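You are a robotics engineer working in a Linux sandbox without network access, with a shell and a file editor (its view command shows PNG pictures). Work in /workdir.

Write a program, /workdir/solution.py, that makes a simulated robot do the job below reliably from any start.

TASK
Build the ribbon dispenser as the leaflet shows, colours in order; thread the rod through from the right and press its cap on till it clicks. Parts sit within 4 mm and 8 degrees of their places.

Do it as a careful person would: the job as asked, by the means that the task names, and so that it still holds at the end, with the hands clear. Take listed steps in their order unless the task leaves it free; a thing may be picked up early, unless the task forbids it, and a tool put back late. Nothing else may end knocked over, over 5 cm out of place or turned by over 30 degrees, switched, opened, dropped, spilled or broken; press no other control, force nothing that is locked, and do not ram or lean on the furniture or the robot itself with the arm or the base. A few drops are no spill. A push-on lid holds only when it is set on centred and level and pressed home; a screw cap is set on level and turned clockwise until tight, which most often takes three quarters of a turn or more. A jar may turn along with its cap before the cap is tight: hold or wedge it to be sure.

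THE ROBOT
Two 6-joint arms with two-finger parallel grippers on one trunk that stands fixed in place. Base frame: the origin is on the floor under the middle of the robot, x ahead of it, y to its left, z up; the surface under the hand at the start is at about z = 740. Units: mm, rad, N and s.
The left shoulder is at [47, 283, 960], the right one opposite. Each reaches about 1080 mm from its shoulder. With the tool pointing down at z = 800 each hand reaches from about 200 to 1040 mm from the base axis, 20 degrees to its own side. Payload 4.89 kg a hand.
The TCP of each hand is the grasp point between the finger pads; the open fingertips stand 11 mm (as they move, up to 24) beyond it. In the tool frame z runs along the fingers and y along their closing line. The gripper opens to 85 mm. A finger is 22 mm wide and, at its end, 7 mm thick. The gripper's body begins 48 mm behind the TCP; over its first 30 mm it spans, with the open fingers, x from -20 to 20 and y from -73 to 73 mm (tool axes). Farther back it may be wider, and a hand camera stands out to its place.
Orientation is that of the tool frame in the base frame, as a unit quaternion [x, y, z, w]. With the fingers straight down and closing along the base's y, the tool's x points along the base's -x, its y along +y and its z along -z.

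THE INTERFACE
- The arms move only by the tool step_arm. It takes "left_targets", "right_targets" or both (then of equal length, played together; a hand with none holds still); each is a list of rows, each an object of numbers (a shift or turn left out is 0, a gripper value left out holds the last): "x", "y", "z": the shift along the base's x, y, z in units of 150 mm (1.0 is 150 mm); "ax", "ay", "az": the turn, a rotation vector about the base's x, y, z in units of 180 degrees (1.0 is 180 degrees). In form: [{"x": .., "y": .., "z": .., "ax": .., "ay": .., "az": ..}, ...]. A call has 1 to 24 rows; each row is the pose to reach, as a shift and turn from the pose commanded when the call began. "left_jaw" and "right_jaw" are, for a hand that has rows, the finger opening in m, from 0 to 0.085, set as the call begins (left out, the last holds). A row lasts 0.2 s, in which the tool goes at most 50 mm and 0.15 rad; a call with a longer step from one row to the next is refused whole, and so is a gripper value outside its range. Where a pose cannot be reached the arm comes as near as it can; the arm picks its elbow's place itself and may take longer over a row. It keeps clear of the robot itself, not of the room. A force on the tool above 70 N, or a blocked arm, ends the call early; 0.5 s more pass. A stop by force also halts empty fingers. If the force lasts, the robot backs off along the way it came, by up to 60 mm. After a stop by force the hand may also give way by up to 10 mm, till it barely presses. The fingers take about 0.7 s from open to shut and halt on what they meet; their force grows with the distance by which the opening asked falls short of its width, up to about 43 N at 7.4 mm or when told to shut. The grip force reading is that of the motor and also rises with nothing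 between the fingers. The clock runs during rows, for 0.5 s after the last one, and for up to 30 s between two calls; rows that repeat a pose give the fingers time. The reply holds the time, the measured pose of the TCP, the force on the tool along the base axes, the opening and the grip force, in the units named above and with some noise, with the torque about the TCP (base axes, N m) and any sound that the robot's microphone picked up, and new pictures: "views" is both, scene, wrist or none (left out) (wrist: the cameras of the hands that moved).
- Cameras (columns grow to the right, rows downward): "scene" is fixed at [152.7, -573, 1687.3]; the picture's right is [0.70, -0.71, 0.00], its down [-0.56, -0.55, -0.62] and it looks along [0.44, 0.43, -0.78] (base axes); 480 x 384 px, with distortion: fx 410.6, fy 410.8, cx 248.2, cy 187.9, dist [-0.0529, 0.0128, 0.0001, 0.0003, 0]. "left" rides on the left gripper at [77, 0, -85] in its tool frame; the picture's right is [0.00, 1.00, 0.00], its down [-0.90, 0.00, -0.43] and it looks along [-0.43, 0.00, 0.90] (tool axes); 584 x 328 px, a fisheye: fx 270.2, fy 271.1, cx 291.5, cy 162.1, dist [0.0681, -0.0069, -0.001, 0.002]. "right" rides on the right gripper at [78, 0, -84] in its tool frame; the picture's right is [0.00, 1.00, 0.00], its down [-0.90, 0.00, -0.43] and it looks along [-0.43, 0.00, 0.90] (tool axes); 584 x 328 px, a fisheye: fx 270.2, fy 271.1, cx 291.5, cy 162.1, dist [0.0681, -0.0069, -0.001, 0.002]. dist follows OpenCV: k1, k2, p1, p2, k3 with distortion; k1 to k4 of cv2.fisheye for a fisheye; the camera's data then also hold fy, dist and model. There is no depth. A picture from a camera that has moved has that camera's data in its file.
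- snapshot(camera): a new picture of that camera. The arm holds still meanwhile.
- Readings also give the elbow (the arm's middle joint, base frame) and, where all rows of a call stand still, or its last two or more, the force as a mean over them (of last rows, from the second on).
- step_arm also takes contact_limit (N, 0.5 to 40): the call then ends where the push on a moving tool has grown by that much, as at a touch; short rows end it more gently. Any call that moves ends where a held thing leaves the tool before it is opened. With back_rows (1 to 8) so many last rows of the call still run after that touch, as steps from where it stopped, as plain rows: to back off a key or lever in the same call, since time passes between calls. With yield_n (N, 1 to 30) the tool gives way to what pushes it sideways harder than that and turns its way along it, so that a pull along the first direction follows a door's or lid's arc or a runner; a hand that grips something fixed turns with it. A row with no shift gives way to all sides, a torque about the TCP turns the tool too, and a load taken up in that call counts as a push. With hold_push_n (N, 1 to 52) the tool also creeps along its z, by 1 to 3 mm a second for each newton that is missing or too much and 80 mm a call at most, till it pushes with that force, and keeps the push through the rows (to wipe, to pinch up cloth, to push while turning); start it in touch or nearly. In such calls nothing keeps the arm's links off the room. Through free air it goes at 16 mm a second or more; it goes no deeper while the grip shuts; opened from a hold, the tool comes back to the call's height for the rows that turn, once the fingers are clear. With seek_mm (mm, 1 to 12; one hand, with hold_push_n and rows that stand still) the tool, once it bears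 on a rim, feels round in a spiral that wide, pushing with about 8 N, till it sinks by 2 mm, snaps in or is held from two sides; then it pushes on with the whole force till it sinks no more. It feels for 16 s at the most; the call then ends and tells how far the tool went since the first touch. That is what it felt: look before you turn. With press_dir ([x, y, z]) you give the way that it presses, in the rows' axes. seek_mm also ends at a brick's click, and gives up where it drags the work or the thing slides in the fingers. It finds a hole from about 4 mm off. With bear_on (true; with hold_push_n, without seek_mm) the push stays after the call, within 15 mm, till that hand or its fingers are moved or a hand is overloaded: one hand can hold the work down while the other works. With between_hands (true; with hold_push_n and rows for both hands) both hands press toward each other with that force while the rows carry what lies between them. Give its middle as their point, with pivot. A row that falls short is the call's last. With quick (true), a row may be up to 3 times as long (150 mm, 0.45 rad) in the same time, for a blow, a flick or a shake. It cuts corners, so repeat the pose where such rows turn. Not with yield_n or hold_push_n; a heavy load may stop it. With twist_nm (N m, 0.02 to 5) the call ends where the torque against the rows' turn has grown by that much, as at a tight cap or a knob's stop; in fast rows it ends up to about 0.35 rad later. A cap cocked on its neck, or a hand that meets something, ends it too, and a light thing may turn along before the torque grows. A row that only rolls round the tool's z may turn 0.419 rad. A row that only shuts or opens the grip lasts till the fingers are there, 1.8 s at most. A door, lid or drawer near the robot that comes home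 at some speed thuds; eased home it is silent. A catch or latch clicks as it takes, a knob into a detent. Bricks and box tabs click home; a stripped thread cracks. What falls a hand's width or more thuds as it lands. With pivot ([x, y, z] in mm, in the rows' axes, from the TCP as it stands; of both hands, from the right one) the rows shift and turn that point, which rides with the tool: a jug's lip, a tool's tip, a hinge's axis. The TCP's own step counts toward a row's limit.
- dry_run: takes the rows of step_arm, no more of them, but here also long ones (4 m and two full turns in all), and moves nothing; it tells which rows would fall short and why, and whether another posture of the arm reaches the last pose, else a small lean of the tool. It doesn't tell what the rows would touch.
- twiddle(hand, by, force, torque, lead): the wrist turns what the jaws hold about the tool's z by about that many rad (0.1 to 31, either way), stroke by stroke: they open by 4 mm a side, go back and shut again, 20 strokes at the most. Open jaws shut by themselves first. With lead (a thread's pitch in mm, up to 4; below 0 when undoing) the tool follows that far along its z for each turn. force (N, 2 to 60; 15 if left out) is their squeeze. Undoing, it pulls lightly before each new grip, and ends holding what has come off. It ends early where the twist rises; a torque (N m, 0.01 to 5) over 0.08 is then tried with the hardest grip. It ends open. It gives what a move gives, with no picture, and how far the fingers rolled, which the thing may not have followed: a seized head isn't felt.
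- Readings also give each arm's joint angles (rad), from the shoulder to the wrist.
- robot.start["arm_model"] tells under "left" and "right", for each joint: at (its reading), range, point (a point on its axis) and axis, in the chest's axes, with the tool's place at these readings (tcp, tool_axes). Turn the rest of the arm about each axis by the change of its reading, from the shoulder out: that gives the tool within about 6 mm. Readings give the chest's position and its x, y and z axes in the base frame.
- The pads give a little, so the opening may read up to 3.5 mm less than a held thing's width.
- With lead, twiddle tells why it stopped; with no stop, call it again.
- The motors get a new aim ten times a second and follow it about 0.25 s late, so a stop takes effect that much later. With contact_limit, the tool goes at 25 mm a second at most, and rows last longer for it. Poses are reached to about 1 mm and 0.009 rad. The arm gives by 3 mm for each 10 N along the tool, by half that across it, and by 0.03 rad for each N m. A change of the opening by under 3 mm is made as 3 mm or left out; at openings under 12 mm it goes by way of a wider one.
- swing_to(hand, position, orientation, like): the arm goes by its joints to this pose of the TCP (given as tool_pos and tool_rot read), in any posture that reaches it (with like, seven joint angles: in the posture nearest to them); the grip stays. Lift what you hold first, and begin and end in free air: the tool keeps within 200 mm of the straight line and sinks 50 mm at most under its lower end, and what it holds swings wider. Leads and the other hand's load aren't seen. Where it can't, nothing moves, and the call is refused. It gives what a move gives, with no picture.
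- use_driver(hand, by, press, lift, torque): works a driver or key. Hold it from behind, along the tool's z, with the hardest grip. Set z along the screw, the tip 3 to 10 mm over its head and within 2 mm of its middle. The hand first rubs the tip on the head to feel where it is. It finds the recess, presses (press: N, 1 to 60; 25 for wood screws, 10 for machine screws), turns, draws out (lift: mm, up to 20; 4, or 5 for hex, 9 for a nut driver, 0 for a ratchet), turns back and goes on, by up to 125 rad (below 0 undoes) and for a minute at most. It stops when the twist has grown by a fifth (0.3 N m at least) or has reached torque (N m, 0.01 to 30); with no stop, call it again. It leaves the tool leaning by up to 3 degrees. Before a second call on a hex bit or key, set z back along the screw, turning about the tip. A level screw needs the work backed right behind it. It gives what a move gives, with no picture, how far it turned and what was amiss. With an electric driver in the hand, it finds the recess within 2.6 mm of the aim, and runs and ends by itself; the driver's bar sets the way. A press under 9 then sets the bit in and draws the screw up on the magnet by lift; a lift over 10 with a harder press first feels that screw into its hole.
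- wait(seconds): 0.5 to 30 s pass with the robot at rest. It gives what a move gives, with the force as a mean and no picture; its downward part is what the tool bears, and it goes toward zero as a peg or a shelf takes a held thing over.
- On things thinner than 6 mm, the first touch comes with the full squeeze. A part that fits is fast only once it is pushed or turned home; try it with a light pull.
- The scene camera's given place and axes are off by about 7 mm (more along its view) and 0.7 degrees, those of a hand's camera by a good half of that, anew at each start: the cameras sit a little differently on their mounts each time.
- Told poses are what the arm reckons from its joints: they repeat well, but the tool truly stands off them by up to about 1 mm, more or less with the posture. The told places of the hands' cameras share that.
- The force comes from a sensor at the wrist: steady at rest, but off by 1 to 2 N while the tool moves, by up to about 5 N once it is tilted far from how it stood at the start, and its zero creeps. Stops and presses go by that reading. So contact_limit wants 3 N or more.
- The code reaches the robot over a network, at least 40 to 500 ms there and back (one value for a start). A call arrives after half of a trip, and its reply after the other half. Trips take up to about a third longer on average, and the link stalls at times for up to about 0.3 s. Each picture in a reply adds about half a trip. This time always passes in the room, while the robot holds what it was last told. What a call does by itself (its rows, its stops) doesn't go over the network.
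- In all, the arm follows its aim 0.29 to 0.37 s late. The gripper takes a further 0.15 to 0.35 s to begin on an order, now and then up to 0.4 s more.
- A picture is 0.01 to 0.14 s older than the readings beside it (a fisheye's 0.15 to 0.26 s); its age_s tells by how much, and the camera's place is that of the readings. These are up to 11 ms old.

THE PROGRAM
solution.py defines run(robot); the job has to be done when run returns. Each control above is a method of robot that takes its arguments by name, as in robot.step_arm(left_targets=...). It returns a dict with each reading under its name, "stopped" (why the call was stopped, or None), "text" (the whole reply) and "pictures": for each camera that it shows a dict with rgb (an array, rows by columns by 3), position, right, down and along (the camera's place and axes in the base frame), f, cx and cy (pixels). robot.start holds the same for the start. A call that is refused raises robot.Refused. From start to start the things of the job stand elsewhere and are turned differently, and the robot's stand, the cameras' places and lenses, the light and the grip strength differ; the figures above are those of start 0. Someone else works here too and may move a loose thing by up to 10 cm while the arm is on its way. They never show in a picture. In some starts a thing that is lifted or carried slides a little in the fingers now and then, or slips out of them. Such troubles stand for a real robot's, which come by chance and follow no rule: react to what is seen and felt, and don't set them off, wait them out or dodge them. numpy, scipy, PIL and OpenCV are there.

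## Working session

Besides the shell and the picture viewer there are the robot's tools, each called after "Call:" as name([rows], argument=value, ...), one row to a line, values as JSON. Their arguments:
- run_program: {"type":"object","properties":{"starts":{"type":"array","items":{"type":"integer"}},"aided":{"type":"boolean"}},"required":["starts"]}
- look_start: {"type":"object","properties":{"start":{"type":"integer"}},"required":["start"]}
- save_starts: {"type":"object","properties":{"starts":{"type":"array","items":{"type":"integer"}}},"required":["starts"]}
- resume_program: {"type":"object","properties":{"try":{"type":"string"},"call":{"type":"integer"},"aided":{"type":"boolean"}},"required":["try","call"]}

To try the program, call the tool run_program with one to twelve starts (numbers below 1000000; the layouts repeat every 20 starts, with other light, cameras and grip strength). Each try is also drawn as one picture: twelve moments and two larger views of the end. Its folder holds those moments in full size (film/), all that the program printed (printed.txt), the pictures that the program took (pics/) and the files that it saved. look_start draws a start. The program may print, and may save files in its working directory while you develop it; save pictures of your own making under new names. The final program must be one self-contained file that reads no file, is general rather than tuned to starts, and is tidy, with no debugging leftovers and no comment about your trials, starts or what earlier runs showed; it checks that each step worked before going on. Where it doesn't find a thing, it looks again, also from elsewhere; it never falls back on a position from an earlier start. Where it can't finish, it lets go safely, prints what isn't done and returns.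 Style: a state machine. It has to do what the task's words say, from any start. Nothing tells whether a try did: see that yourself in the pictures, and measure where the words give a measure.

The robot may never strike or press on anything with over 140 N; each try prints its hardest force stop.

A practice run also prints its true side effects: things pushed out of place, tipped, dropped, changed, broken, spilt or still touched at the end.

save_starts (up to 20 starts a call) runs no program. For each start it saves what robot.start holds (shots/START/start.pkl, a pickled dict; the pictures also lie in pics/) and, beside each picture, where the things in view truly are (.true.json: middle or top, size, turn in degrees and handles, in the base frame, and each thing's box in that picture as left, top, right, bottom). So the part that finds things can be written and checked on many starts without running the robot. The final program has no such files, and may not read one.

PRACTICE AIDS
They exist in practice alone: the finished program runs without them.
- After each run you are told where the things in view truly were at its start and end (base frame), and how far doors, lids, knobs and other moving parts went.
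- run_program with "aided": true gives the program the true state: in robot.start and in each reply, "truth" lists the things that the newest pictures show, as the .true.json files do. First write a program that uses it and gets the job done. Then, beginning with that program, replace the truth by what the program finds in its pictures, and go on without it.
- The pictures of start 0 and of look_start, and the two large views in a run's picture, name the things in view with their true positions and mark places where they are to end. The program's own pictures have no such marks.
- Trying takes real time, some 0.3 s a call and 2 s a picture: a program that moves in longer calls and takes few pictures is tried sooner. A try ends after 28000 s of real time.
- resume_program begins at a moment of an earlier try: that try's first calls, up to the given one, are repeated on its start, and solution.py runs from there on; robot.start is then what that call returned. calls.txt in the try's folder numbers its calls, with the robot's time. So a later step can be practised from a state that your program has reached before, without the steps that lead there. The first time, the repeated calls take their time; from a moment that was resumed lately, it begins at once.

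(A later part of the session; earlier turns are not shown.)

```bash
cd /workdir && cat src/h_workshop.py src/i_job.py
```

```text
# ====================================================================== the workshop: seeing, taking and planning

GOOD_FIT = 0.45
WORK_AREA = (350, 1050, -680, 600)


class Workshop(Bench):

    # ---- survey

    def overview(self):
        views = []
        for yaw, ys in ((-80, (430, -150)), (80, (150, -430))):
            order = zip((self.left, self.right), ys) if yaw < 0 else zip((self.right, self.left), ys[::-1])
            for hand, y in order:
                rotation = turn(Z, yaw) @ lean(-12)
                self.travel(hand, shift(*([660, y, 1200] - carry(rotation, CAMERA_IN_TOOL[:3, 3]))) @ rotation, 85)
            views += [self.left.look(), self.right.look()]
        return views

    def calibrate(self, hand, board, far_views):
        """Finds how the camera truly sits, from a board's edges and the fingertips."""
        views = [self.look_at(hand, carry(board.pose, [0, 0, BOARD_TOP]) + offset, yaw, tilt, distance)
                 for offset, distance, yaw, tilt in (([-20, 60, 0], 260, -60, -12), ([-70, 0, 0], 240, 0, 15),
                                                     ([-20, -60, 0], 260, 60, -12))]
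        used = views + [view for view in far_views if view.camera is hand.camera]
        fit = Fit(used, BOARD, board.pose, spread((8, 8, 0), (0, 0, 2))).search()
        fit.refine((10, 8, 5, 3, 2), hand.camera).refine((4, 3, 2, 2), hand.camera, fingers=True)
        if fit.score < GOOD_FIT:
            raise Setback(f"the {board.name} does not fit the pictures")
        board.put(fit.pose)
        for view in used:
            view.free = view.free_pixels()
        return views

    def map_table(self):
        self.things = []
        views = self.overview()
        where = find(views, LEAFLET_STENCIL, (700, 1150, -400, 350), range(-120, -59, 3))[1]
        self.leaflet = self.add(Thing("leaflet", LEAFLET, on_table(where)))
        boards = [Thing(name, BOARD, on_table(find(views, BOARD_STENCIL, area, range(-120, -59, 3), self.shapes())[1]))
                  for name, area in (("divider board", (460, 920, 50, 540)), ("ribbon board", (460, 920, -560, -100)))]
        self.boards = boards
        self.park(self.right)
        near = self.calibrate(self.left, boards[0], views)
        self.park(self.left)
        near += self.calibrate(self.right, boards[1], views)
        self.park(self.right)
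        self.list_parts(*boards)
        for part in self.plates + [self.rod]:
            self.add(part).attach(boards[part is self.rod])
        for part in self.rolls + [self.base, self.guide, self.cap]:
            guesses = part.guesses(views + near, WORK_AREA, self.shapes())
            if not guesses:
                raise Setback(f"the {part.name} is not in sight")
            self.add(part).put(guesses[0][0])
        self.things += boards
        self.add(Thing("cradles", CRADLES, boards[1].pose)).attach(boards[1])
        self.front = front_edge(views, self.shapes())

    def list_parts(self, dividers, ribbons):
        def plate(name, shape, stand, x):
            return Plate(name, shape, dividers.pose @ shift(*stand, BOARD_TOP - SLOT_DEPTH), self.left,
                         shift(x, SLOT_Y, BASE_TOP - SLOT_DEPTH))

        self.base = Base("base", BASE, EYE, self.left)
        self.plates = [plate("end plate", END_PLATE, stand, x) for stand, x in zip(END_PLATE_STANDS, (END_X, -END_X))]
        self.plates += [plate("divider", DIVIDER, stand, x) for stand, x in zip(DIVIDER_STANDS, DIVIDER_XS)]
        self.rolls = [Roll(colour, EYE, self.right) for colour in ROLL_XS]
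        self.rod = Rod("rod", ROD, ribbons.pose @ shift(ROD_STAND[0] + 85, ROD_STAND[1], 28), self.right,
                       shift(END_X + 4, SLOT_Y, AXIS_HEIGHT))
        self.cap = Cap("cap", CAP, EYE, self.left,
                       shift(-END_X - 14, SLOT_Y, AXIS_HEIGHT) @ pose(rotation=np.array([-Z, -Y, -X]).T))
        self.guide = Guide("guide", GUIDE, EYE, self.left, shift(0, PEG_Y, BASE_TOP))
        self.parts = [self.base, *self.plates, *self.rolls, self.rod, self.cap, self.guide]

    # ---- seeing where a part is

    def fit(self, part, views, guess, freedom, play=1.0):
        return Fit(views, part.shape, guess, freedom, self.shapes([part]), play).solve()

    def find_part(self, part, hand):
        """Looks at a part from two sides and updates its pose. Returns the pictures."""
        views = [self.look_at(hand, part.middle, yaw, -8) for yaw in (-45, 45)]
        covers = self.shapes([part] + self.boards)
        fits = [self.fit(part, views, *guess) for guess in part.guesses(views, around(part.middle, 130), covers)]
        best = max(fits, key=lambda fit: fit.score, default=None)
        if best is None or best.score < part.good_fit:
            raise Setback(f"the {part.name} is not where it was")
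        part.put(best.pose, part.parent)
        return views

    def track_board(self, board, views):
        fit = self.fit(board, views, board.pose, spread((3, 3, 0), (0, 0, 1.5)))
        if fit.score < GOOD_FIT:
            raise Setback(f"the {board.name} is not where it was")
        board.put(fit.pose)

    def track_base(self, views):
        fit = self.fit(self.base, views, self.base.pose, self.base.near)
        if fit.score < 0.35:
            raise Setback("the base is not where it was")
        self.base.put(fit.pose)
        return fit.views

    def watch(self, part):
        """Both cameras measure a held part against the base."""
        hand, yaw = part.hand, yaw_of(self.base.pose) + 90 + part.watch_yaw
        point = (carry(part.pose, part.nose) + carry(self.base.pose, part.mouth)) / 2
        other = hand.partner
        side_view = self.look(other) if other.load else self.look_at(other, point, yaw, part.watch_tilt, 200)
        views = self.track_base([self.look(hand), side_view])
        fit = self.fit(part, views, part.pose, part.slip_freedom(), 0.2)
        if fit.score < part.good_fit - 0.1:
            raise Setback(f"the {part.name} is not seen in the fingers")
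        part.place = inverse(views[0].tool) @ fit.pose

    # ---- planning

    def approach(self, part, tool):
        """The pose from which the open fingers sink round a part."""
        closing = tool[:3, 1]
        return shift(*(part.hover * unit(Z - closing * closing[2]))) @ tool

    def choose_grasp(self, part, goal):
        """The grasp with the most room that is within reach, both where the part is and where it is to go."""
        hand, options = part.hand, []
        without = [part] if hand.partner.load else [part, hand.partner]
        for symmetry, grasp, cost in part.grasps():
            tool = part.pose @ symmetry @ grasp
            final = goal @ (symmetry if part is self.base else EYE) @ grasp
            above = self.approach(part, tool)
            ease = min(hand.posture(where)[0] for where in (tool, above, final))
            if ease < 0 or angle_between(tool[:3, 2], -Z) > 72:
                continue
            low = min(self.room(hand, tool, gap, without, 3) for gap in (part.width, part.opening))
            rooms = [self.room(hand, way, part.opening, without, 15) for way in straight(tool, above, 14)]
            raised = self.room(hand, shift(z=12) @ tool, part.opening, without, 15)
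            if low > 0 and min(rooms) > 2 and self.room(hand, final, part.width + 10, without, 2) > 1:
                merit = min(rooms + [raised]) + 2 * low + 0.05 * min(ease, 120) - cost - 0.02 * abs(hand.roll(tool))
                options.append((merit, len(options), symmetry, grasp))
        if not options:
            raise Setback(f"no way to take the {part.name}")
        return max(options)[2:]

    def ease_at(self, site):
        """How well the hands reach all seats with the base at a site."""
        eases = []
        for part in (*self.plates[:2], self.rolls[0], self.rolls[-1], self.rod, self.cap, self.guide):
            grasp = next(part.grasps())[1]
            for out in (0, part.show):
                eases.append(part.hand.posture(site @ shift(*(out * part.way_out)) @ part.seat @ grasp)[0])
        return min(eases)

    def site_merit(self, site):
        """Rates a place for the base: on the table, clear of the boards, with room round it and within reach."""
        corners = carry(site, BASE.solids[0].corners)
        room = min(40, (corners[:, 0] - np.polyval(self.front, corners[:, 1])).min())
        for shape, where in self.shapes([self.base]):
            between = room_between(BASE, site, shape, where, 120)
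            if shape in (BOARD, CRADLES) and site is self.base.pose:
                continue
            if between < 5:
                return -np.inf
            room = min(room, between + {BOARD: 25, CRADLES: 25, LEAFLET: -70}.get(shape, 0))
        ease = self.ease_at(site)
        if room < 5 or ease < 12:
            return -np.inf
        return room + 0.3 * min(ease, 60) - 0.3 * abs(wrap(yaw_of(site) + 90)) - 0.05 * abs(site[0, 3] - 640)

    def choose_site(self):
        """Where the base is to stand, facing the robot; None where it is well placed as it is."""
        here = self.base.pose
        middle = (self.boards[0].middle + self.boards[1].middle) / 2
        sites = [flat(middle[0] + dx, middle[1] + dy, TABLE_Z, yaw)
                 for dx in range(-200, 121, 20) for dy in range(-80, 121, 20) for yaw in (-105, -90, -75)]
        merits = [self.site_merit(site) - 0.03 * apart(site, here)[0] for site in sites]
        if abs(wrap(yaw_of(here) + 90)) < 22 and self.site_merit(here) > max(max(merits) - 20, 0):
            return None
        if max(merits) == -np.inf:
            raise Setback("no room for the base")
        return sites[int(np.argmax(merits))]

    def seat_tool(self, part, out=0.0):
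        """The tool pose at which a held part stands so far out of its seat."""
        return self.base.pose @ shift(*(out * part.way_out)) @ part.seat @ inverse(part.place)


# ====================================================================== the state machine

State = Enum("State", "SURVEY NEXT LOCATE TAKE MOVE_BASE LIFT CARRY LINE_UP LOWER THREAD PRESS RELEASE VERIFY "
                      "INSPECT RECOVER GIVE_UP DONE")


class Job(Workshop):
    """Each state is the method of that name, and returns the state that follows."""

    def __init__(self, robot):
        super().__init__(robot)
        self.refusal = robot.Refused
        self.parts, self.part, self.views = [], None, []
        self.trouble = None

    def work(self, state=State.SURVEY):
        while state is not State.DONE:
            try:
                state = getattr(self, state.name.lower())()
            except (Setback, self.refusal) as trouble:
                print(f"{state.name}: {trouble}")
                self.trouble, state = trouble, State.RECOVER

    def survey(self):
        self.map_table()
        return State.NEXT

    def next(self):
        self.part = next((part for part in self.parts if not part.done), None)
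        return State.LOCATE if self.part else State.INSPECT

    def locate(self):
        part = self.part
        self.views = [] if part in self.plates else self.find_part(part, part.hand)
        if part is self.base:
            self.site = self.choose_site()
            if self.site is None:
                part.done = True
                return State.NEXT
        return State.TAKE

    def take(self):
        part, hand = self.part, self.part.hand
        symmetry, grasp = self.choose_grasp(part, self.site if part is self.base else self.base.pose @ part.seat)
        part.put(part.pose @ symmetry, part.parent)
        self.travel(hand, self.approach(part, part.pose @ grasp), part.opening)
        view = self.look(hand)
        if part in self.plates:
            self.track_board(part.parent, [view])
        fit = self.fit(part, self.views + [view], part.pose, part.near)
        if Fit([view], part.shape, fit.pose, part.near / 3, fit.blockers).refine().score < part.good_fit:
            raise Setback(f"the {part.name} has moved")
        part.put(fit.pose, part.parent)
        tool = part.pose @ grasp
        self.make_way(hand, [tool], margin=8)
        hand.slide(self.approach(part, tool))
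        if hand.feel(tool, 6, 4) > 4:
            hand.slide(self.approach(part, tool))
            raise Setback(f"the fingers met something at the {part.name}")
        self.unloaded = hand.force
        hand.grip(0)
        part.parent, part.place, hand.load = hand, inverse(grasp), part
        self.check_grip(part)
        return State.MOVE_BASE if part is self.base else State.LIFT

    def lift(self):
        part, hand = self.part, self.part.hand
        self.draw_up(hand, 14)
        hand.rise(12)
        self.check_grip(part)
        return State.CARRY

    def check_grip(self, part):
        if not max(part.width - 5, 1.5) < part.hand.gap < part.width + 2.5:
            raise Setback(f"the {part.name} is not in the fingers {part.hand.gap}")

    def let_go(self, part, parent, opening):
        part.attach(parent)
        part.hand.load = None
        part.hand.grip(opening)

    def move_base(self):
        base, hand = self.base, self.base.hand
        start, goal = hand.aim, self.site @ inverse(base.place)
        for height in (6, 22, 40, 60, 85):
            poses = hand.sweep(shift(z=height) @ start, shift(z=height) @ goal, 20)
            if all(self.room(hand, way, limit=6) > 4.5 for way in poses):
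                break
        hand.rise(height, 5)
        hand.go([way for a, b in zip([hand.aim] + poses, poses) for way in straight(a, b, 12, 4.5)])
        hand.feel(shift(z=-3) @ goal, 9, 2.5)
        self.let_go(base, None, base.opening)
        hand.rise(40)
        base.put(self.site)
        return State.LOCATE

    def draw_up(self, hand, height):
        """Lifts a part out of its slot. Where it jams and takes its stand along, it is eased loose first."""
        low = hand.aim
        for _ in range(4):
            short = hand.feel(shift(z=height) @ low, 3.5, 2.5)
            print("drawn", round(short, 1), hand.force - self.unloaded, hand.gap)
            if short < 2 and hand.force[2] - self.unloaded[2] > -2:
                return
            hand.slide(low, 4)
            hand.wiggle()
        raise Setback(f"the {hand.load.name} is stuck")

    def carry(self):
        part, hand = self.part, self.part.hand
        self.travel(hand, self.seat_tool(part, part.show))
        self.check_grip(part)
        return State.LINE_UP

    def line_up(self):
        part, hand = self.part, self.part.hand
        self.watch(part)
        self.make_way(hand, straight(hand.aim, self.seat_tool(part), 30), margin=12)
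        hand.slide(self.seat_tool(part, part.show))
        hand.slide(self.seat_tool(part, part.depth + 3), 8)
        return {self.rod: State.THREAD, self.cap: State.PRESS}.get(part, State.LOWER)

    def short_of_seat(self, part):
        return (self.base.pose[:3, :3] @ part.way_out) @ (part.hand.pose - self.seat_tool(part))[:3, 3]

    def lower(self):
        part, hand = self.part, self.part.hand
        hand.feel(self.seat_tool(part, -3), 7, 1.5 if part.depth < 30 else 2.5)
        print("lowered", part.name, round(self.short_of_seat(part), 1), hand.force)
        for _ in range(2):
            if 3 < self.short_of_seat(part) < part.depth + 6 and part not in self.rolls:
                before = hand.pose
                hand.seek(-Z)
                print("sought", round(self.short_of_seat(part), 1), (self.base.pose[:3, :3].T @ (hand.pose - before)[:3, 3]).round(1))
        if self.short_of_seat(part) > 3.5:
            hand.feel(shift(z=part.depth + 5) @ hand.aim, 5, 2.5)
            hand.slide(self.seat_tool(part, part.show))
            raise Setback(f"the {part.name} does not go in")
        return State.RELEASE

    def thread(self):
        part, hand = self.part, self.part.hand
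        for out in range(170, -1, -34):
            short = hand.feel(self.seat_tool(part, out), 8, 2)
            print("rod", out, round(short, 1), hand.force, hand.reply[hand.side + "_wrist_torque"])
            if short > 3:
                self.look(hand), self.look(hand.partner)
                hand.feel(self.seat_tool(part, part.show), 12, 4)
                raise Setback("the rod does not go in")
        part.done = True
        return State.NEXT

    def press(self):
        part, hand = self.part, self.part.hand
        clicked = False
        for limit in (12, 30):
            if not clicked:
                hand.feel(self.seat_tool(part, -7), limit, 1)
                clicked = bool(hand.reply.get("heard"))
                print("cap", round(self.short_of_seat(part), 1), hand.force, self.right.force, hand.reply.get("heard"))
        if not clicked:
            hand.slide(self.seat_tool(part, part.show), 4)
            raise Setback("the cap does not click")
        self.let_go(part, self.base, 40)
        part.place = part.seat
        hand.rise(60)
        self.right.feel(self.seat_tool(self.rod, 0.5), 4, 1)
        self.let_go(self.rod, self.base, 40)
        self.right.rise(60)
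        return State.VERIFY

    def release(self):
        part = self.part
        self.let_go(part, self.base, part.width + 12)
        part.place = part.seat
        part.hand.rise(60)
        return State.VERIFY

    def verify(self):
        part = self.part
        views = self.track_base([self.look(part.hand), self.look(part.hand.partner)])
        self.fit(part, views, part.pose, spread((2, 2, 2), (3, 3, 2)), 0.2)
        part.done = True
        return State.NEXT

    def inspect(self):
        self.park(self.left)
        self.park(self.right)
        return State.DONE

    def recover(self):
        part = self.part
        if part is None or part.setbacks >= 2:
            return State.GIVE_UP
        part.setbacks += 1
        hand = part.hand
        if hand.load and not max(part.width - 5, 1.5) < hand.gap < part.width + 2.5 or "left the" in str(self.trouble):
            hand.look()
            hand.send([hand.aim] * 10)
            part.attach(None)
            hand.load = None
            for yaw in (-45, 45):
                self.look_at(hand, np.r_[part.middle[:2], 750], yaw, -8, 280)
            return State.GIVE_UP
        if part is self.rod and hand.load:
            return State.GIVE_UP
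        return State.CARRY if hand.load else State.LOCATE

    def give_up(self):
        print("Not done:", ", ".join(part.name for part in self.parts if not part.done))
        return State.DONE


def run(robot):
    Job(robot).work()
```

```bash
cd /workdir && cat dbg.py build.py ed.py summ.py moved.py mk.sh mock.py ev.py; ls runs | tail -40
```

```text
# ---------------- development wrapper (not part of the final program)
import pickle as _pickle, time as _time, traceback as _tb
_NAMES = {id(BOARD): 'divider board', id(BASE): 'dispenser base', id(END_PLATE): 'end plate', id(DIVIDER): 'plywood divider', id(ROLL): 'taped ribbon roll',
          id(ROD): 'headed rod', id(CAP): 'rod cap', id(GUIDE): 'ribbon guide'}
class _Rec:
    def __init__(s, r):
        s.r = r; s.start = r.start; s.Refused = r.Refused; s.log = []; s.n = 0; s.truth = []; s.keep('start', {}, r.start)
    def keep(s, name, kw, d):
        e = dict(d); e['pictures'] = {k: dict(p, rgb=None) for k, p in (d.get('pictures') or {}).items()}
        s.log.append((name, kw, e))
        if d.get('pictures'): s.truth = d.get('truth') or []
        snd = [l for l in d.get('text', '').split('\n') if 'sound' in l.lower() or 'heard' in l.lower() or 'microphone' in l.lower()]
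        if d.get('stopped') and 'as much as was asked' not in d['stopped'] or snd: print('   #%d' % s.n, str(d.get('stopped'))[:150], snd)
    def __getattr__(s, name):
        def call(**kw):
            s.n += 1
            try: d = getattr(s.r, name)(**kw)
            except s.Refused as e:
                s.log.append((name, kw, {'refused': str(e)})); raise
            s.keep(name, kw, d); return d
        return call
_REC = [None]; FITS = []
_solve = Fit.solve
def _logged(self):
    g = self.pose; _solve(self); rec = _REC[0]; name = _NAMES.get(id(self.shape))
    if name:
        m = carry(self.pose, self.shape.middle); ts = [t for t in rec.truth if t['name'] == name]; s = ''
        if ts:
            t = min(ts, key=lambda t: np.linalg.norm(m - t['centre']))
            s = 'err %s tilt %s' % (np.round(m - t['centre'], 1).tolist(), t['tilt'])
            if name in ('divider board', 'dispenser base', 'ribbon guide', 'end plate', 'plywood divider'): s += ' dyaw %.1f' % ((yaw_of(self.pose) - t['yaw'] + 90) % 180 - 90)
        d = untwist(inverse(g) @ self.pose)
        print('     f%d #%d %s v%d sc %.2f n%d d%s r%s %s' % (len(FITS), rec.n, name.split()[-1], len(self.views), self.score, self.count, d[:3].round(1).tolist(), np.degrees(d[3:]).round(1).tolist(), s))
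    FITS.append(self if getattr(rec.r, 'offline', False) is True else None)
    return self
Fit.solve = _logged
import io as _io, base64 as _b64, zlib as _zlib
_SHAPES = {k: v for k, v in globals().items() if isinstance(v, Shape) or k == 'EYE'}
class _P(_pickle.Pickler):
    def persistent_id(s, o):
        if isinstance(o, _Rec): return 'robot'
        if isinstance(o, type) and o is _REC[0].Refused: return 'refused'
        if isinstance(o, type) and globals().get(o.__name__) is o and o.__module__ == Job.__module__: return 'g:' + o.__name__
        if isinstance(o, View) or isinstance(o, Exception) or isinstance(o, dict) and 'pictures' in o: return 'none'
        if isinstance(o, State): return 's:' + o.name
        return next(('g:' + k for k, v in _SHAPES.items() if v is o), None)
class _U(_pickle.Unpickler):
    def persistent_load(s, k):
        return _REC[0] if k == 'robot' else _REC[0].Refused if k == 'refused' else None if k == 'none' else State[k[2:]] if k[0] == 's' else globals()[k[2:]]
CKPT = {}; JOB = [None]
def _wrap(state):
    name = state.name.lower(); inner = getattr(Job, name)
    def outer(self):
        JOB[0] = self; rec = _REC[0]
        if name not in ('next',): print('#%d %s %s' % (rec.n, state.name, self.part.name if self.part else ''))
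        if name != 'survey':
            b = _io.BytesIO(); _P(b).dump((state, self)); CKPT.setdefault(rec.n, _zlib.compress(b.getvalue()))
        return inner(self)
    setattr(Job, name, outer)
for _s in State:
    if _s is not State.DONE: _wrap(_s)
RESUME = None
def run(robot):
    rec = _REC[0] = _Rec(robot); t0 = _time.time(); c0 = _time.process_time()
    try:
        if RESUME:
            state, job = _U(_io.BytesIO(_zlib.decompress(_b64.b64decode(RESUME)))).load(); job.views = []
            for h in (job.left, job.right): h.read(robot.start)
            globals().get('experiment', lambda job: job.work(state))(job)
        else: Job(rec).work()
    except Exception: print(_tb.format_exc()[-900:])
    print('END calls', rec.n, 'real %.0f cpu %.0f' % (_time.time() - t0, _time.process_time() - c0), 'clock', [e['clock'] for _, _, e in rec.log if 'clock' in e][-1])
    if getattr(robot, 'offline', False) is not True: print(' ' * 2100 + '.'); _pickle.dump(rec.log, open('log.pkl', 'wb')); _pickle.dump(CKPT, open('ckpt.pkl', 'wb'))
import glob,sys,pickle,base64
s=''.join(open(f).read() for f in sorted(glob.glob('/workdir/src/*.py')))
if 'final' not in sys.argv: s+=open('/workdir/dbg.py').read()
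if 'resume' in sys.argv:
    i=sys.argv.index('resume'); c=pickle.load(open('/workdir/runs/%s/ckpt.pkl'%sys.argv[i+1],'rb'))
    s=s.replace('RESUME = None','RESUME = %r'%base64.b64encode(c[int(sys.argv[i+2])]))
if 'exp' in sys.argv: s+=open(sys.argv[sys.argv.index('exp')+1]).read()
compile(s,'solution.py','exec'); open('/workdir/solution.py','w').write(s); print(s.count('\n'),'lines')
def sub(f,a,b,n=1):
    import glob; f=glob.glob('/workdir/src/'+f+'*')[0] if len(f)==1 else f
    s=open(f).read(); assert s.count(a)>=1,(f,a); s=s.replace(a,b) if n==0 else s.replace(a,b,n); open(f,'w').write(s)
def between(f,a,b,new):
    import glob; f=glob.glob('/workdir/src/'+f+'*')[0] if len(f)==1 else f
    s=open(f).read(); i=s.index(a); j=s.index(b,i) if b else len(s); open(f,'w').write(s[:i]+new+s[j:])
import sys,glob,re
pat=sys.argv[1]; ctx=int(sys.argv[2]) if len(sys.argv)>2 else 1
for d in sorted(glob.glob(f'runs/{pat}*'),key=lambda d:(d.split('_')[0],int(re.findall(r'\d+',d)[-1]))):
    L=[l for l in open(d+'/printed.txt').read().split('\n') if l.strip(' .=')]
    keep=set()
    for i,l in enumerate(L):
        if re.match(r'[A-Z_]+: |Not done|Traceback|\w*Error|   #',l) and 'snap' not in l: keep|=set(range(max(0,i-ctx),i+1))
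    print('==',d[5:],L[-1][4:])
    for i in sorted(keep):
        if not re.match(r'#\d+ (GIVE_UP|RECOVER)',L[i]): print('  ',L[i].strip()[:170])
import sys,pickle,glob,re,numpy as np
for d in sorted(sum([glob.glob(f'runs/{p}*') for p in sys.argv[1:]],[])):
    try: log=pickle.load(open(d+'/log.pkl','rb'))
    except Exception: continue
    known=[]; out=[]; last=0; hands=[]
    for i,(_,kw,e) in enumerate(log):
        if 'left_tool_pos' in e: hands+=[(i,e['left_tool_pos']),(i,e['right_tool_pos'])]
        if not e.get('pictures') or not e.get('truth'): continue
        for t in e['truth']:
            c=np.array(t['centre']); same=[k for k in known if k[0]==t['name']]
            k=min(same,key=lambda k:np.linalg.norm(k[1]-c),default=None)
            if k is not None and np.linalg.norm(k[1]-c)<6: k[1]=c; k[2]=i; continue
            cands=[k for k in same if np.linalg.norm(k[1]-c)<125 and not any(np.linalg.norm(k[1]-t2['centre'])<6 for t2 in e['truth'] if t2['name']==t['name'])]
            near=min(np.linalg.norm(np.array(p)-c) for j,p in hands[-40:])
            for k in cands:
                n2=min(np.linalg.norm(np.array(p)-k[1]) for j,p in hands if j>=k[2]-1)
                if n2>45 and near>45: out.append('%s #%d-%d %s->%s'%(t['name'],k[2],i,k[1].astype(int).tolist(),c.astype(int).tolist())); known.remove(k) if False else None; k[0]='x'
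            known.append([t['name'],c,i])
    txt=open(d+'/printed.txt').read()
    for m in re.finditer(r'LINE_UP (.*)\n(?:.*base v.*\n)(.*? (?:plate|divider|roll|rod|cap|guide) v2 sc (\S+) n\d+ d(\[.*?\]) r(\[.*?\]).*)',txt):
        dd,r=np.array(eval(m[4])),np.array(eval(m[5]))
        if np.linalg.norm(dd)>3.2 or np.linalg.norm(r)>3.5: out.append('slide '+m[1]+' '+m[2].strip()[:120])
    if out: print(d[5:],*out,sep='\n   ')
for r in "$@"; do python mock.py $r -v 2>&1 | grep -v '^ *f\|drawn\|lowered\|^rod\|^cap' | grep -B1 ': \|calls\|Error' | grep -v '^--\|^$'; done
"""Kinematic dry run of the logic from a run's first checkpoint: python mock.py RUN [call]"""
import sys,pickle,glob,io,zlib,time,numpy as np,contextlib
from scipy.spatial.transform import Rotation as Rot
def setup(run,call=None):
    ns={'__name__':'sol'}; exec(compile(open('/workdir/solution.py').read(),'solution.py','exec'),ns)
    d=glob.glob(f'/workdir/runs/{run}')[0]; ck=pickle.load(open(d+'/ckpt.pkl','rb')); log=pickle.load(open(d+'/log.pkl','rb'))
    call=call or min(ck)
    class R:
        offline=True
        class Refused(Exception): pass
        start=log[0][2]; clock=0; pics=0
        def reply(s,**k):
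            r={'heard':'snap','stopped':None,'text':'','pictures':{},'clock':s.clock}
            for h in ('left','right'):
                r[h+'_tool_pos']=s.p[h][:3,3].tolist(); r[h+'_tool_rot']=Rot.from_matrix(s.p[h][:3,:3]).as_quat().tolist()
                r[h+'_finger_gap']=s.g[h]; r[h+'_contact_force']=[0,0,0]; r[h+'_wrist_torque']=[0,0,0]
            return r
        def wait(s,**k): return s.reply()
        def step_arm(s,**k):
            for h in ('left','right'):
                rows=k.get(h+'_targets')
                if not rows: continue
                assert 1<=len(rows)<=24,len(rows)
                p0=last=s.p[h]
                for r in rows:
                    p=ns['pose'](p0[:3,3]+150*np.array([r[a] for a in 'xyz']),Rot.from_rotvec(np.pi*np.array([r[a] for a in ('ax','ay','az')])).as_matrix()@p0[:3,:3])
                    dd,aa=ns['apart'](last,p); assert dd<=50 and aa<=8.59,(dd,aa); last=p
                s.p[h]=last; s.clock+=0.2*len(rows)+1
                if h+'_jaw' in k:
                    s.g[h]=k[h+'_jaw']*1000; assert 0<=s.g[h]<=85
                    if s.g[h]==0: s.g[h]=job.part.width
            return s.reply()
    robot=R(); rec=ns['_REC'][0]=ns['_Rec'](robot)
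    state,job=ns['_U'](io.BytesIO(zlib.decompress(ck[call]))).load()
    job.left.partner,job.right.partner=job.right,job.left
    robot.p={h.side:h.aim for h in (job.left,job.right)}; robot.g={h.side:h.gap for h in (job.left,job.right)}
    class V(ns['View']):
        def __init__(s,h): s.tool=h.pose; s.camera=h.camera; s.blockers=[]; robot.pics+=1
    ns['Hand'].look=lambda s:V(s)
    def solved(s,*a,**k): s.score=1; s.count=100; return s
    ns['Fit'].solve=ns['Fit'].refine=ns['Fit'].search=solved
    for c in ('Base','Plate','Roll','Rod','Cap','Guide'): ns[c].guesses=lambda s,*a:[(s.pose,s.near)]
    if call==min(ck): true_poses(ns,job,log[0][2]['truth'])
    return ns,job,state,robot,rec
def true_poses(ns,job,T):
    g=type('G',(),ns)
    def slope(c,tilt):
        b=min(job.boards,key=lambda b:np.linalg.norm(b.middle-c)); l=ns['carry'](ns['inverse'](b.pose),c)
        out=np.array([np.sign(l[0]),0,0]) if abs(l[0])-115>abs(l[1])-130 else np.array([0,np.sign(l[1]),0])
        return ns['turn'](np.cross([0,0,1],b.pose[:3,:3]@out),tilt)
    S,F=ns['shift'],ns['turn']
    for r,t in zip(job.rolls,[t for t in T if 'roll' in t['name']]): r.put(S(*t['centre'])@slope(np.array(t['centre']),t['tilt']))
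    for t in T:
        c=np.array(t['centre'])
        if t['name']=='rod cap': job.cap.put(S(*c))
        if t['name']=='dispenser base': job.base.put(ns['flat'](c[0],c[1],740,t['yaw']))
        if t['name']=='ribbon guide':
            R=F([0,0,1],t['yaw'])
            if t['tilt']>45: R=R@F([1,0,0],90)
            else:
                b=job.boards[0]; k=np.sign((b.middle-c)@R[:3,0]); R=R@F([0,1,0],-k*t['tilt'])
            job.guide.put(S(*c)@R@S(z=-13))
if __name__=='__main__':
    ns,job,state,robot,rec=setup(sys.argv[1],int(sys.argv[2]) if len(sys.argv)>2 and sys.argv[2]!='-v' else None)
    t=time.process_time(); out=io.StringIO()
    try:
        with contextlib.redirect_stdout(out): job.work(state)
    finally:
        L=out.getvalue().split('\n')
        print('\n'.join(L if '-v' in sys.argv else [l for l in L if ':' in l]))
        print(sys.argv[1],'calls',rec.n,'pics',robot.pics,'clock %.0f cpu %.0f'%(robot.clock,time.process_time()-t))
"""events(pattern, STATE) -> (run, call, job, views, truths) from checkpoints, with the current solution.py's code."""
import pickle,glob,io,zlib,re,numpy as np,cv2
from tools import sheet
ns={'__name__':'sol'}; exec(compile(open('/workdir/solution.py').read(),'solution.py','exec'),ns)
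ns['Fit'].solve=ns['_solve']
globals().update({k:v for k,v in ns.items() if not k.startswith('__')})
np.set_printoptions(precision=2,suppress=True,linewidth=200)
class _R:
    Refused=Exception; start={}
def runs(pat): return sorted(glob.glob(f'/workdir/runs/{pat}*'),key=lambda d:(d.split('_')[0],int(re.findall(r'\d+',d)[-1])))
def openrun(d):
    log=pickle.load(open(d+'/log.pkl','rb')); ck=pickle.load(open(d+'/ckpt.pkl','rb'))
    files={c:sorted(glob.glob(d+f'/pics/*_{c}.png'),key=lambda f:int(f.split('/')[-1].split('_')[0])) for c in ('left','right','scene')}
    for _,_,e in log:
        for c,p in e.get('pictures',{}).items(): p['file']=files[c].pop(0) if files[c] else None
    return log,ck
def getjob(ck,call):
    _REC[0]=_Rec(_R()); s,j=_U(io.BytesIO(zlib.decompress(ck[call]))).load(); j.left.partner,j.right.partner=j.right,j.left; return s,j
def getview(job,e):
    (side,p),=e['pictures'].items(); h=getattr(job,side); o='left' if side=='right' else 'right'
    v=View(dict(p,rgb=cv2.imread(p['file'])[...,::-1]),h.camera,e[side+'_finger_gap']); v.side=side; v.truth=e.get('truth')
    v.blockers=[(gripper_shape(round(e[o+'_finger_gap'])),pose(e[o+'_tool_pos'],Rotation.from_quat(e[o+'_tool_rot']).as_matrix()))]
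    for hh in (job.left,job.right): hh.read(e)
    return v
def events(pat,state,name=''):
    for d in runs(pat):
        try: log,ck=openrun(d)
        except FileNotFoundError: continue
        marks=[(int(m[1]),m[2],m[3]) for m in re.finditer(r'^#(\d+) (\w+) (.*)$',open(d+'/printed.txt').read(),re.M)]
        for (c,st,nm),(c2,_,_) in zip(marks,marks[1:]+[(len(log)-1,0,0)]):
            if st==state and re.search(name,nm):
                _,job=getjob(ck,c)
                if job.part is None or job.part.name!=nm: job.part=next(p for p in job.parts if not p.done)
                yield d.split('/')[-1],c,job,[getview(job,log[i][2]) for i in range(c+1,c2+1) if log[i][2].get('pictures')]
def draw(v,items,sc=2,crop=None,blockers=(),at=None):
    im=cv2.resize(v.rgb.clip(0,255).astype(np.uint8),None,fx=sc,fy=sc,interpolation=cv2.INTER_CUBIC); U=[]
    for k,(sh,T) in enumerate(items):
        e=Edges(v,sh,T,list(blockers)+[it for j,it in enumerate(items) if j!=k],2)
        if not e.count: continue
        o,r=e.nearest(2)
        for u,oo,rr in zip(e.pixels,o,r):
            c=tuple(int(a) for a in np.round((u+.5)*sc-.5)); col=(0,255,255) if rr>.4 and abs(oo)<.8 else (255,0,255)
            cv2.rectangle(im,c,(c[0]+(sc>2),c[1]+(sc>2)),col,-1)
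        if k==0: U=e.pixels
    if at is not None: U=v.project(np.array([at]))
    if crop is not None:
        m=((U.min(0)+U.max(0))/2*sc).astype(int) if len(U) else np.array(im.shape[1::-1])//2; w,h=crop
        x0=int(np.clip(m[0]-w//2,0,im.shape[1]-w)); y0=int(np.clip(m[1]-h//2,0,im.shape[0]-h)); im=im[y0:y0+h,x0:x0+w]
    return np.ascontiguousarray(im)
def label(im,s): cv2.putText(im,s,(3,14),0,.5,(0,0,255),1); return im
006_start12
006_start13
006_start15
006_start18
006_start2
006_start4
006_start9
007_start8
008_start8
009_start0
009_start8
010_start0
010_start3
010_start8
011_start0
011_start3
012_start1
012_start10
012_start2
012_start3
012_start4
012_start5
012_start6
012_start7
012_start8
012_start9
013_start10
014_start1
014_start11
014_start12
014_start13
014_start14
014_start15
014_start16
014_start17
014_start18
014_start19
014_start2
014_start4
015_start12
```

View /workdir/start0/pics/000_scene.png

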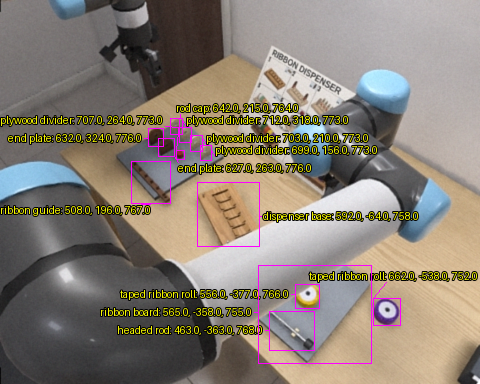

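```bash
cd /workdir && ls runs/014_start14 runs/014_start14/film; cat ex/dither.py; python summ.py 014 2 | head -120; cat tools.py | head -40
```

```text
runs/014_start14:
calls.txt
ckpt.pkl
film
film.png
log.pkl
pics
printed.txt
solution.py

runs/014_start14/film:
00_0s.png
01_15s.png
02_36s.png
03_49s.png
04_63s.png
05_99s.png
06_125s.png
07_142s.png
08_163s.png
09_185s.png
10_230s.png
11_248s.png

def experiment(job):
    part=job.part; hand=part.hand
    def dither(off,ax,ay):
        rows=[]
        for k in range(24):
            a=2*np.pi*k/6; f=min(1,(23-k)/3)
            rows.append(job.base.pose@shift(ax*f*np.sin(a),ay*f*np.cos(a),part.depth+1.5-5*k/23)@part.seat@flat(*off[:2],0,off[2])@inverse(part.place))
        return hand.send(rows,contact_limit=6)
    offs=[(0,0,0),(.7,0,0),(-.7,0,0),(1.3,0,0),(-1.3,0,0),(0,1,0),(0,-1,0),(0,1.7,0),(0,-1.7,0),(0,0,1.2),(0,0,-1.2),(.8,.8,.6),(-.8,-.8,.6),(2,0,0),(-2,0,0)]
    for off in offs:
        B=job.base.pose; P=job.seat_tool(part)
        job.watch(part)
        print('E base moved',untwist(inverse(B)@job.base.pose)[:2].round(1),'tool goal moved',(B[:3,:3].T@(job.seat_tool(part)-P)[:3,3]).round(1),round(apart(P,job.seat_tool(part))[1],1))
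        hand.slide(job.seat_tool(part,part.depth+3)@inverse(inverse(part.place))@flat(*off[:2],0,off[2])@inverse(part.place),8)
        t=hand.reply['clock']; st=dither(off,1.1,0.8)
        s1=job.short_of_seat(part); f1=hand.force
        if not st or s1<8.3: hand.feel(shift(z=-s1-2)@hand.aim,5,1.5)
        print('E off',off,'stop',str(st)[11:17],'short %.1f'%s1,f1,'-> %.1f'%job.short_of_seat(part),'t %.1f'%(hand.reply['clock']-t))
        hand.feel(shift(z=part.depth+3-job.short_of_seat(part))@hand.aim,6,2.5)
== 014_start1 calls 356 real 962 cpu 81 clock 923.8
   #153 LOWER divider
   lowered divider 8.7 [-0.1  1.1  0.5]
   #155 stopped in row 3 (left hand): it sank and bears again, or is held from two sides; the commanded pose is now the measured one []
== 014_start2 calls 337 real 896 cpu 75 clock 845.4
   #93 LOWER divider
   lowered divider 9.5 [-0.1  0.1  0.7]
   #95 stopped in row 3 (left hand): it sank and bears again, or is held from two sides; the commanded pose is now the measured one []
   #113 LOWER divider
   lowered divider 9.5 [ 0.2 -0.5  0.4]
   #115 stopped in row 3 (left hand): it sank and bears again, or is held from two sides; the commanded pose is now the measured one []
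   cap -2.6 [-0.9  9.9 -1.9] [-2.1 -7.6  0.7] None
   cap -2.6 [-0.6  9.7 -1.7] [-1.7 -8.2  0.8] None
   PRESS: the cap does not click
   cap -3.0 [-1.2 10.9 -1.6] [-1.5 -8.2  0.7] None
   cap -2.9 [-1.   9.9 -1.6] [-1.9 -8.   0.7] None
   PRESS: the cap does not click
   cap -2.9 [-0.2 10.9 -1.3] [-2.1 -8.4  1.3] None
   cap -2.9 [-0.4 10.9 -1.1] [-2.  -8.6  1.3] None
   PRESS: the cap does not click
   Not done: cap, guide
== 014_start4 calls 360 real 966 cpu 81 clock 891.9
   #154 LOWER divider
   lowered divider 9.3 [ 0.2 -1.6  1.3]
   #156 stopped in row 3 (left hand): it sank and bears again, or is held from two sides; the commanded pose is now the measured one []
== 014_start11 calls 351 real 904 cpu 83 clock 824.4
   #95 LOWER divider
   lowered divider 8.6 [-0.1 -0.3  0.3]
   #97 stopped in row 3 (left hand): it sank and bears again, or is held from two sides; the commanded pose is now the measured one []
== 014_start12 calls 337 real 1058 cpu 81 clock 910.1
   #56 LOWER end plate
   lowered end plate 8.9 [0.2 0.2 0. ]
   #58 stopped in row 3 (left hand): it sank and bears again, or is held from two sides; the commanded pose is now the measured one []
   #75 LOWER end plate
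   lowered end plate 9.2 [0.8 0.6 1. ]
   #77 stopped in row 3 (left hand): it sank and bears again, or is held from two sides; the commanded pose is now the measured one []
   #95 LOWER divider
   lowered divider 9.5 [0.6 0.6 1.5]
   #97 stopped in row 3 (left hand): it sank and bears again, or is held from two sides; the commanded pose is now the measured one []
   #115 LOWER divider
   lowered divider 8.8 [0.4 0.3 1.6]
   #117 stopped in row 3 (left hand): it sank and bears again, or is held from two sides; the commanded pose is now the measured one []
   sought 9.5 [ 1.7  0.6 -2.2]
   sought 7.3 [ 1.2  0.8 -2.2]
   LOWER: the divider does not go in
   #165 LOWER divider
   lowered divider 9.0 [0.7 0.6 1.7]
   #167 stopped in row 3 (left hand): it sank and bears again, or is held from two sides; the commanded pose is now the measured one []
   drawn 0.3 [-0.4  0.  -0.8] 22.0
   #330 CARRY cap
   CARRY: the left arm did not get through (fell short)
   #331 CARRY cap
   CARRY: the left arm did not get through (fell short)
   f80 #335 base v2 sc 0.36 n422 d[-0.3, 1.3, 0.0] r[0.0, 0.0, 0.2] err [1.2, -41.5, 0.0] tilt 0 dyaw -0.0
   f81 #335 cap v2 sc 0.83 n33 d[0.6, -0.3, 3.4] r[-0.0, -5.1, -0.0] err [0.6, 1.3, -0.3] tilt 85
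   LINE_UP: the left arm did not get through (fell short)
   Not done: cap, guide
== 014_start13 calls 355 real 1003 cpu 83 clock 962.4
   #134 LOWER divider
   lowered divider 8.5 [ 0.4  0.  -0.4]
   #136 stopped in row 3 (left hand): it sank and bears again, or is held from two sides; the commanded pose is now the measured one []
== 014_start14 calls 76 real 372 cpu 40 clock 247.8
   drawn 0.4 [-0.2 -0.5 -0.7] 8.0
   #69 CARRY end plate
   #70 stopped in row 7 (left hand): the held thing left the tool; the commanded pose is now the measured one []
   CARRY: the left arm did not get through (stopped in row 7 (left hand): the held thing left the tool; the commanded pose is now the measured one)
   Not done: end plate, divider, divider, divider, divider, white roll, green roll, red roll, yellow roll, purple roll, rod, cap, guide
== 014_start15 calls 290 real 772 cpu 74 clock 696.7
   #76 LOWER end plate
   lowered end plate 9.8 [-0.3  0.3  0.4]
   #78 stopped in row 3 (left hand): it sank and bears again, or is held from two sides; the commanded pose is now the measured one []
   #135 LOWER divider
   lowered divider 9.2 [-1.   2.   0.2]
   #137 stopped in row 3 (left hand): it sank and bears again, or is held from two sides; the commanded pose is now the measured one []
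   #278 LOCATE rod
   f71 #282 rod v2 sc 0.09 n423 d[-9.0, -2.1, 0.2] r[-0.0, -0.1, -0.2] err [22.9, 8.6, 0.1] tilt 90
   LOCATE: the rod is not where it was
   #282 LOCATE rod
   f72 #286 rod v2 sc 0.08 n418 d[-9.0, -1.9, 0.1] r[-0.0, -0.1, -0.1] err [23.0, 8.6, 0.0] tilt 90
   LOCATE: the rod is not where it was
   #286 LOCATE rod
   f73 #290 rod v2 sc 0.08 n422 d[-6.0, -2.4, 0.7] r[-0.0, 0.0, 0.3] err [21.8, 5.7, 0.8] tilt 90
   LOCATE: the rod is not where it was
   Not done: rod, cap, guide
== 014_start16 calls 169 real 566 cpu 54 clock 409.5
   #57 LOWER end plate
   lowered end plate 8.1 [ 0.  -0.1 -0.9]
   #59 stopped in row 3 (left hand): it sank and bears again, or is held from two sides; the commanded pose is now the measured one []
   f41 #161 roll v2 sc 0.57 n320 d[3.6, 0.7, -4.4] r[1.5, -11.4, 0.6] err [0.6, 0.7, -3.9] tilt 0
   #161 TAKE white roll
   TAKE: no way to take the white roll
   f42 #165 roll v2 sc 0.60 n352 d[2.3, -0.6, -2.0] r[-0.4, -6.3, -0.4] err [-1.1, 0.0, -1.5] tilt 0
   #165 TAKE white roll
   TAKE: no way to take the white roll
   f43 #169 roll v2 sc 0.55 n326 d[3.9, -1.7, -5.1] r[-6.4, -9.7, -0.7] err [0.8, -1.7, -4.6] tilt 0
   #169 TAKE white roll
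   TAKE: no way to take the white roll
   Not done: white roll, green roll, red roll, yellow roll, purple roll, rod, cap, guide
== 014_start17 calls 351 real 902 cpu 83 clock 815.2
   #113 LOWER divider
   lowered divider 9.0 [0.4 0.2 0.4]
   #115 stopped in row 3 (left hand): it sank and bears again, or is held from two sides; the commanded pose is now the measured one []
   #152 LOWER divider
   lowered divider 9.0 [ 0.4  0.5 -0.2]
   #154 stopped in row 3 (left hand): it sank and bears again, or is held from two sides; the commanded pose is now the measured one []
== 014_start18 calls 275 real 792 cpu 69 clock 751.6
   #75 LOWER end plate
   lowered end plate 8.9 [0.9 1.  0.2]
   #77 stopped in row 3 (left hand): it sank and bears again, or is held from two sides; the commanded pose is now the measured one []
   drawn 0.2 [-0.2  0.  -0.2] 56.5
   #268 CARRY purple roll
   #269 stopped in row 9 (right hand): the held thing left the tool; the commanded pose is now the measured one []
   CARRY: the right arm did not get through (stopped in row 9 (right hand): the held thing left the tool; the commanded pose is now the measured one)
   Not done: purple roll, rod, cap, guide
== 014_start19 calls 351 real 958 cpu 82 clock 876.3
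import numpy as np, cv2, json, pickle
from PIL import Image
def sheet(files, out, cols, scale=1):
    ims=[np.array(Image.open(f).convert('RGB')) if isinstance(f,str) else f for f in files]
    ims=[cv2.resize(i,None,fx=scale,fy=scale,interpolation=cv2.INTER_CUBIC if scale>=1 else cv2.INTER_AREA) for i in ims]
    h=max(i.shape[0] for i in ims); w=max(i.shape[1] for i in ims)
    rows=(len(ims)+cols-1)//cols
    S=np.zeros((rows*h,cols*w,3),np.uint8)
    for k,i in enumerate(ims):
        S[k//cols*h:k//cols*h+i.shape[0],k%cols*w:k%cols*w+i.shape[1]]=i
    Image.fromarray(S).save(out)
def truth(s):
    out={}
    for c in ['scene','left','right']:
        for t in json.load(open(f'shots/{s}/pics/000_{c}.true.json'))['things']:
            out[(t['name'],tuple(t['centre']))]=t
    return list(out.values())
def P(run,name):
    d=pickle.load(open(f'runs/{run}/{name}.pkl','rb')); return list(d['pictures'].values())[0]
def scatter(S,ix,xl,yl,W=800,H=700):
    im=np.full((H,W,3),255,np.uint8)
    cols=[(0,0,0),(230,120,0),(0,0,255),(0,200,200),(150,150,150),(0,160,0),(255,0,0),(200,200,0),(160,0,200),(110,60,0),(255,100,200),(100,200,100),(0,80,120),(255,160,120)]
    def f(x,y): return int((x-xl[0])/(xl[1]-xl[0])*W),int(H-(y-yl[0])/(yl[1]-yl[0])*H)
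    for x in np.arange(-3,3,.2):
        cv2.line(im,f(x,-9),f(x,9),(225,225,225)); cv2.line(im,f(-9,x),f(9,x),(225,225,225))
        cv2.putText(im,'%.1f'%x,(f(x,0)[0],H-4),0,.35,(0,0,0)); cv2.putText(im,'%.1f'%x,(2,f(0,x)[1]),0,.35,(0,0,0))
    for i,(k,x) in enumerate(S.items()):
        for p in x: cv2.circle(im,f(*ix(p)),2,cols[i%14],-1)
        cv2.putText(im,k,(W-130,15+i*15),0,.45,cols[i%14])
    return im
```

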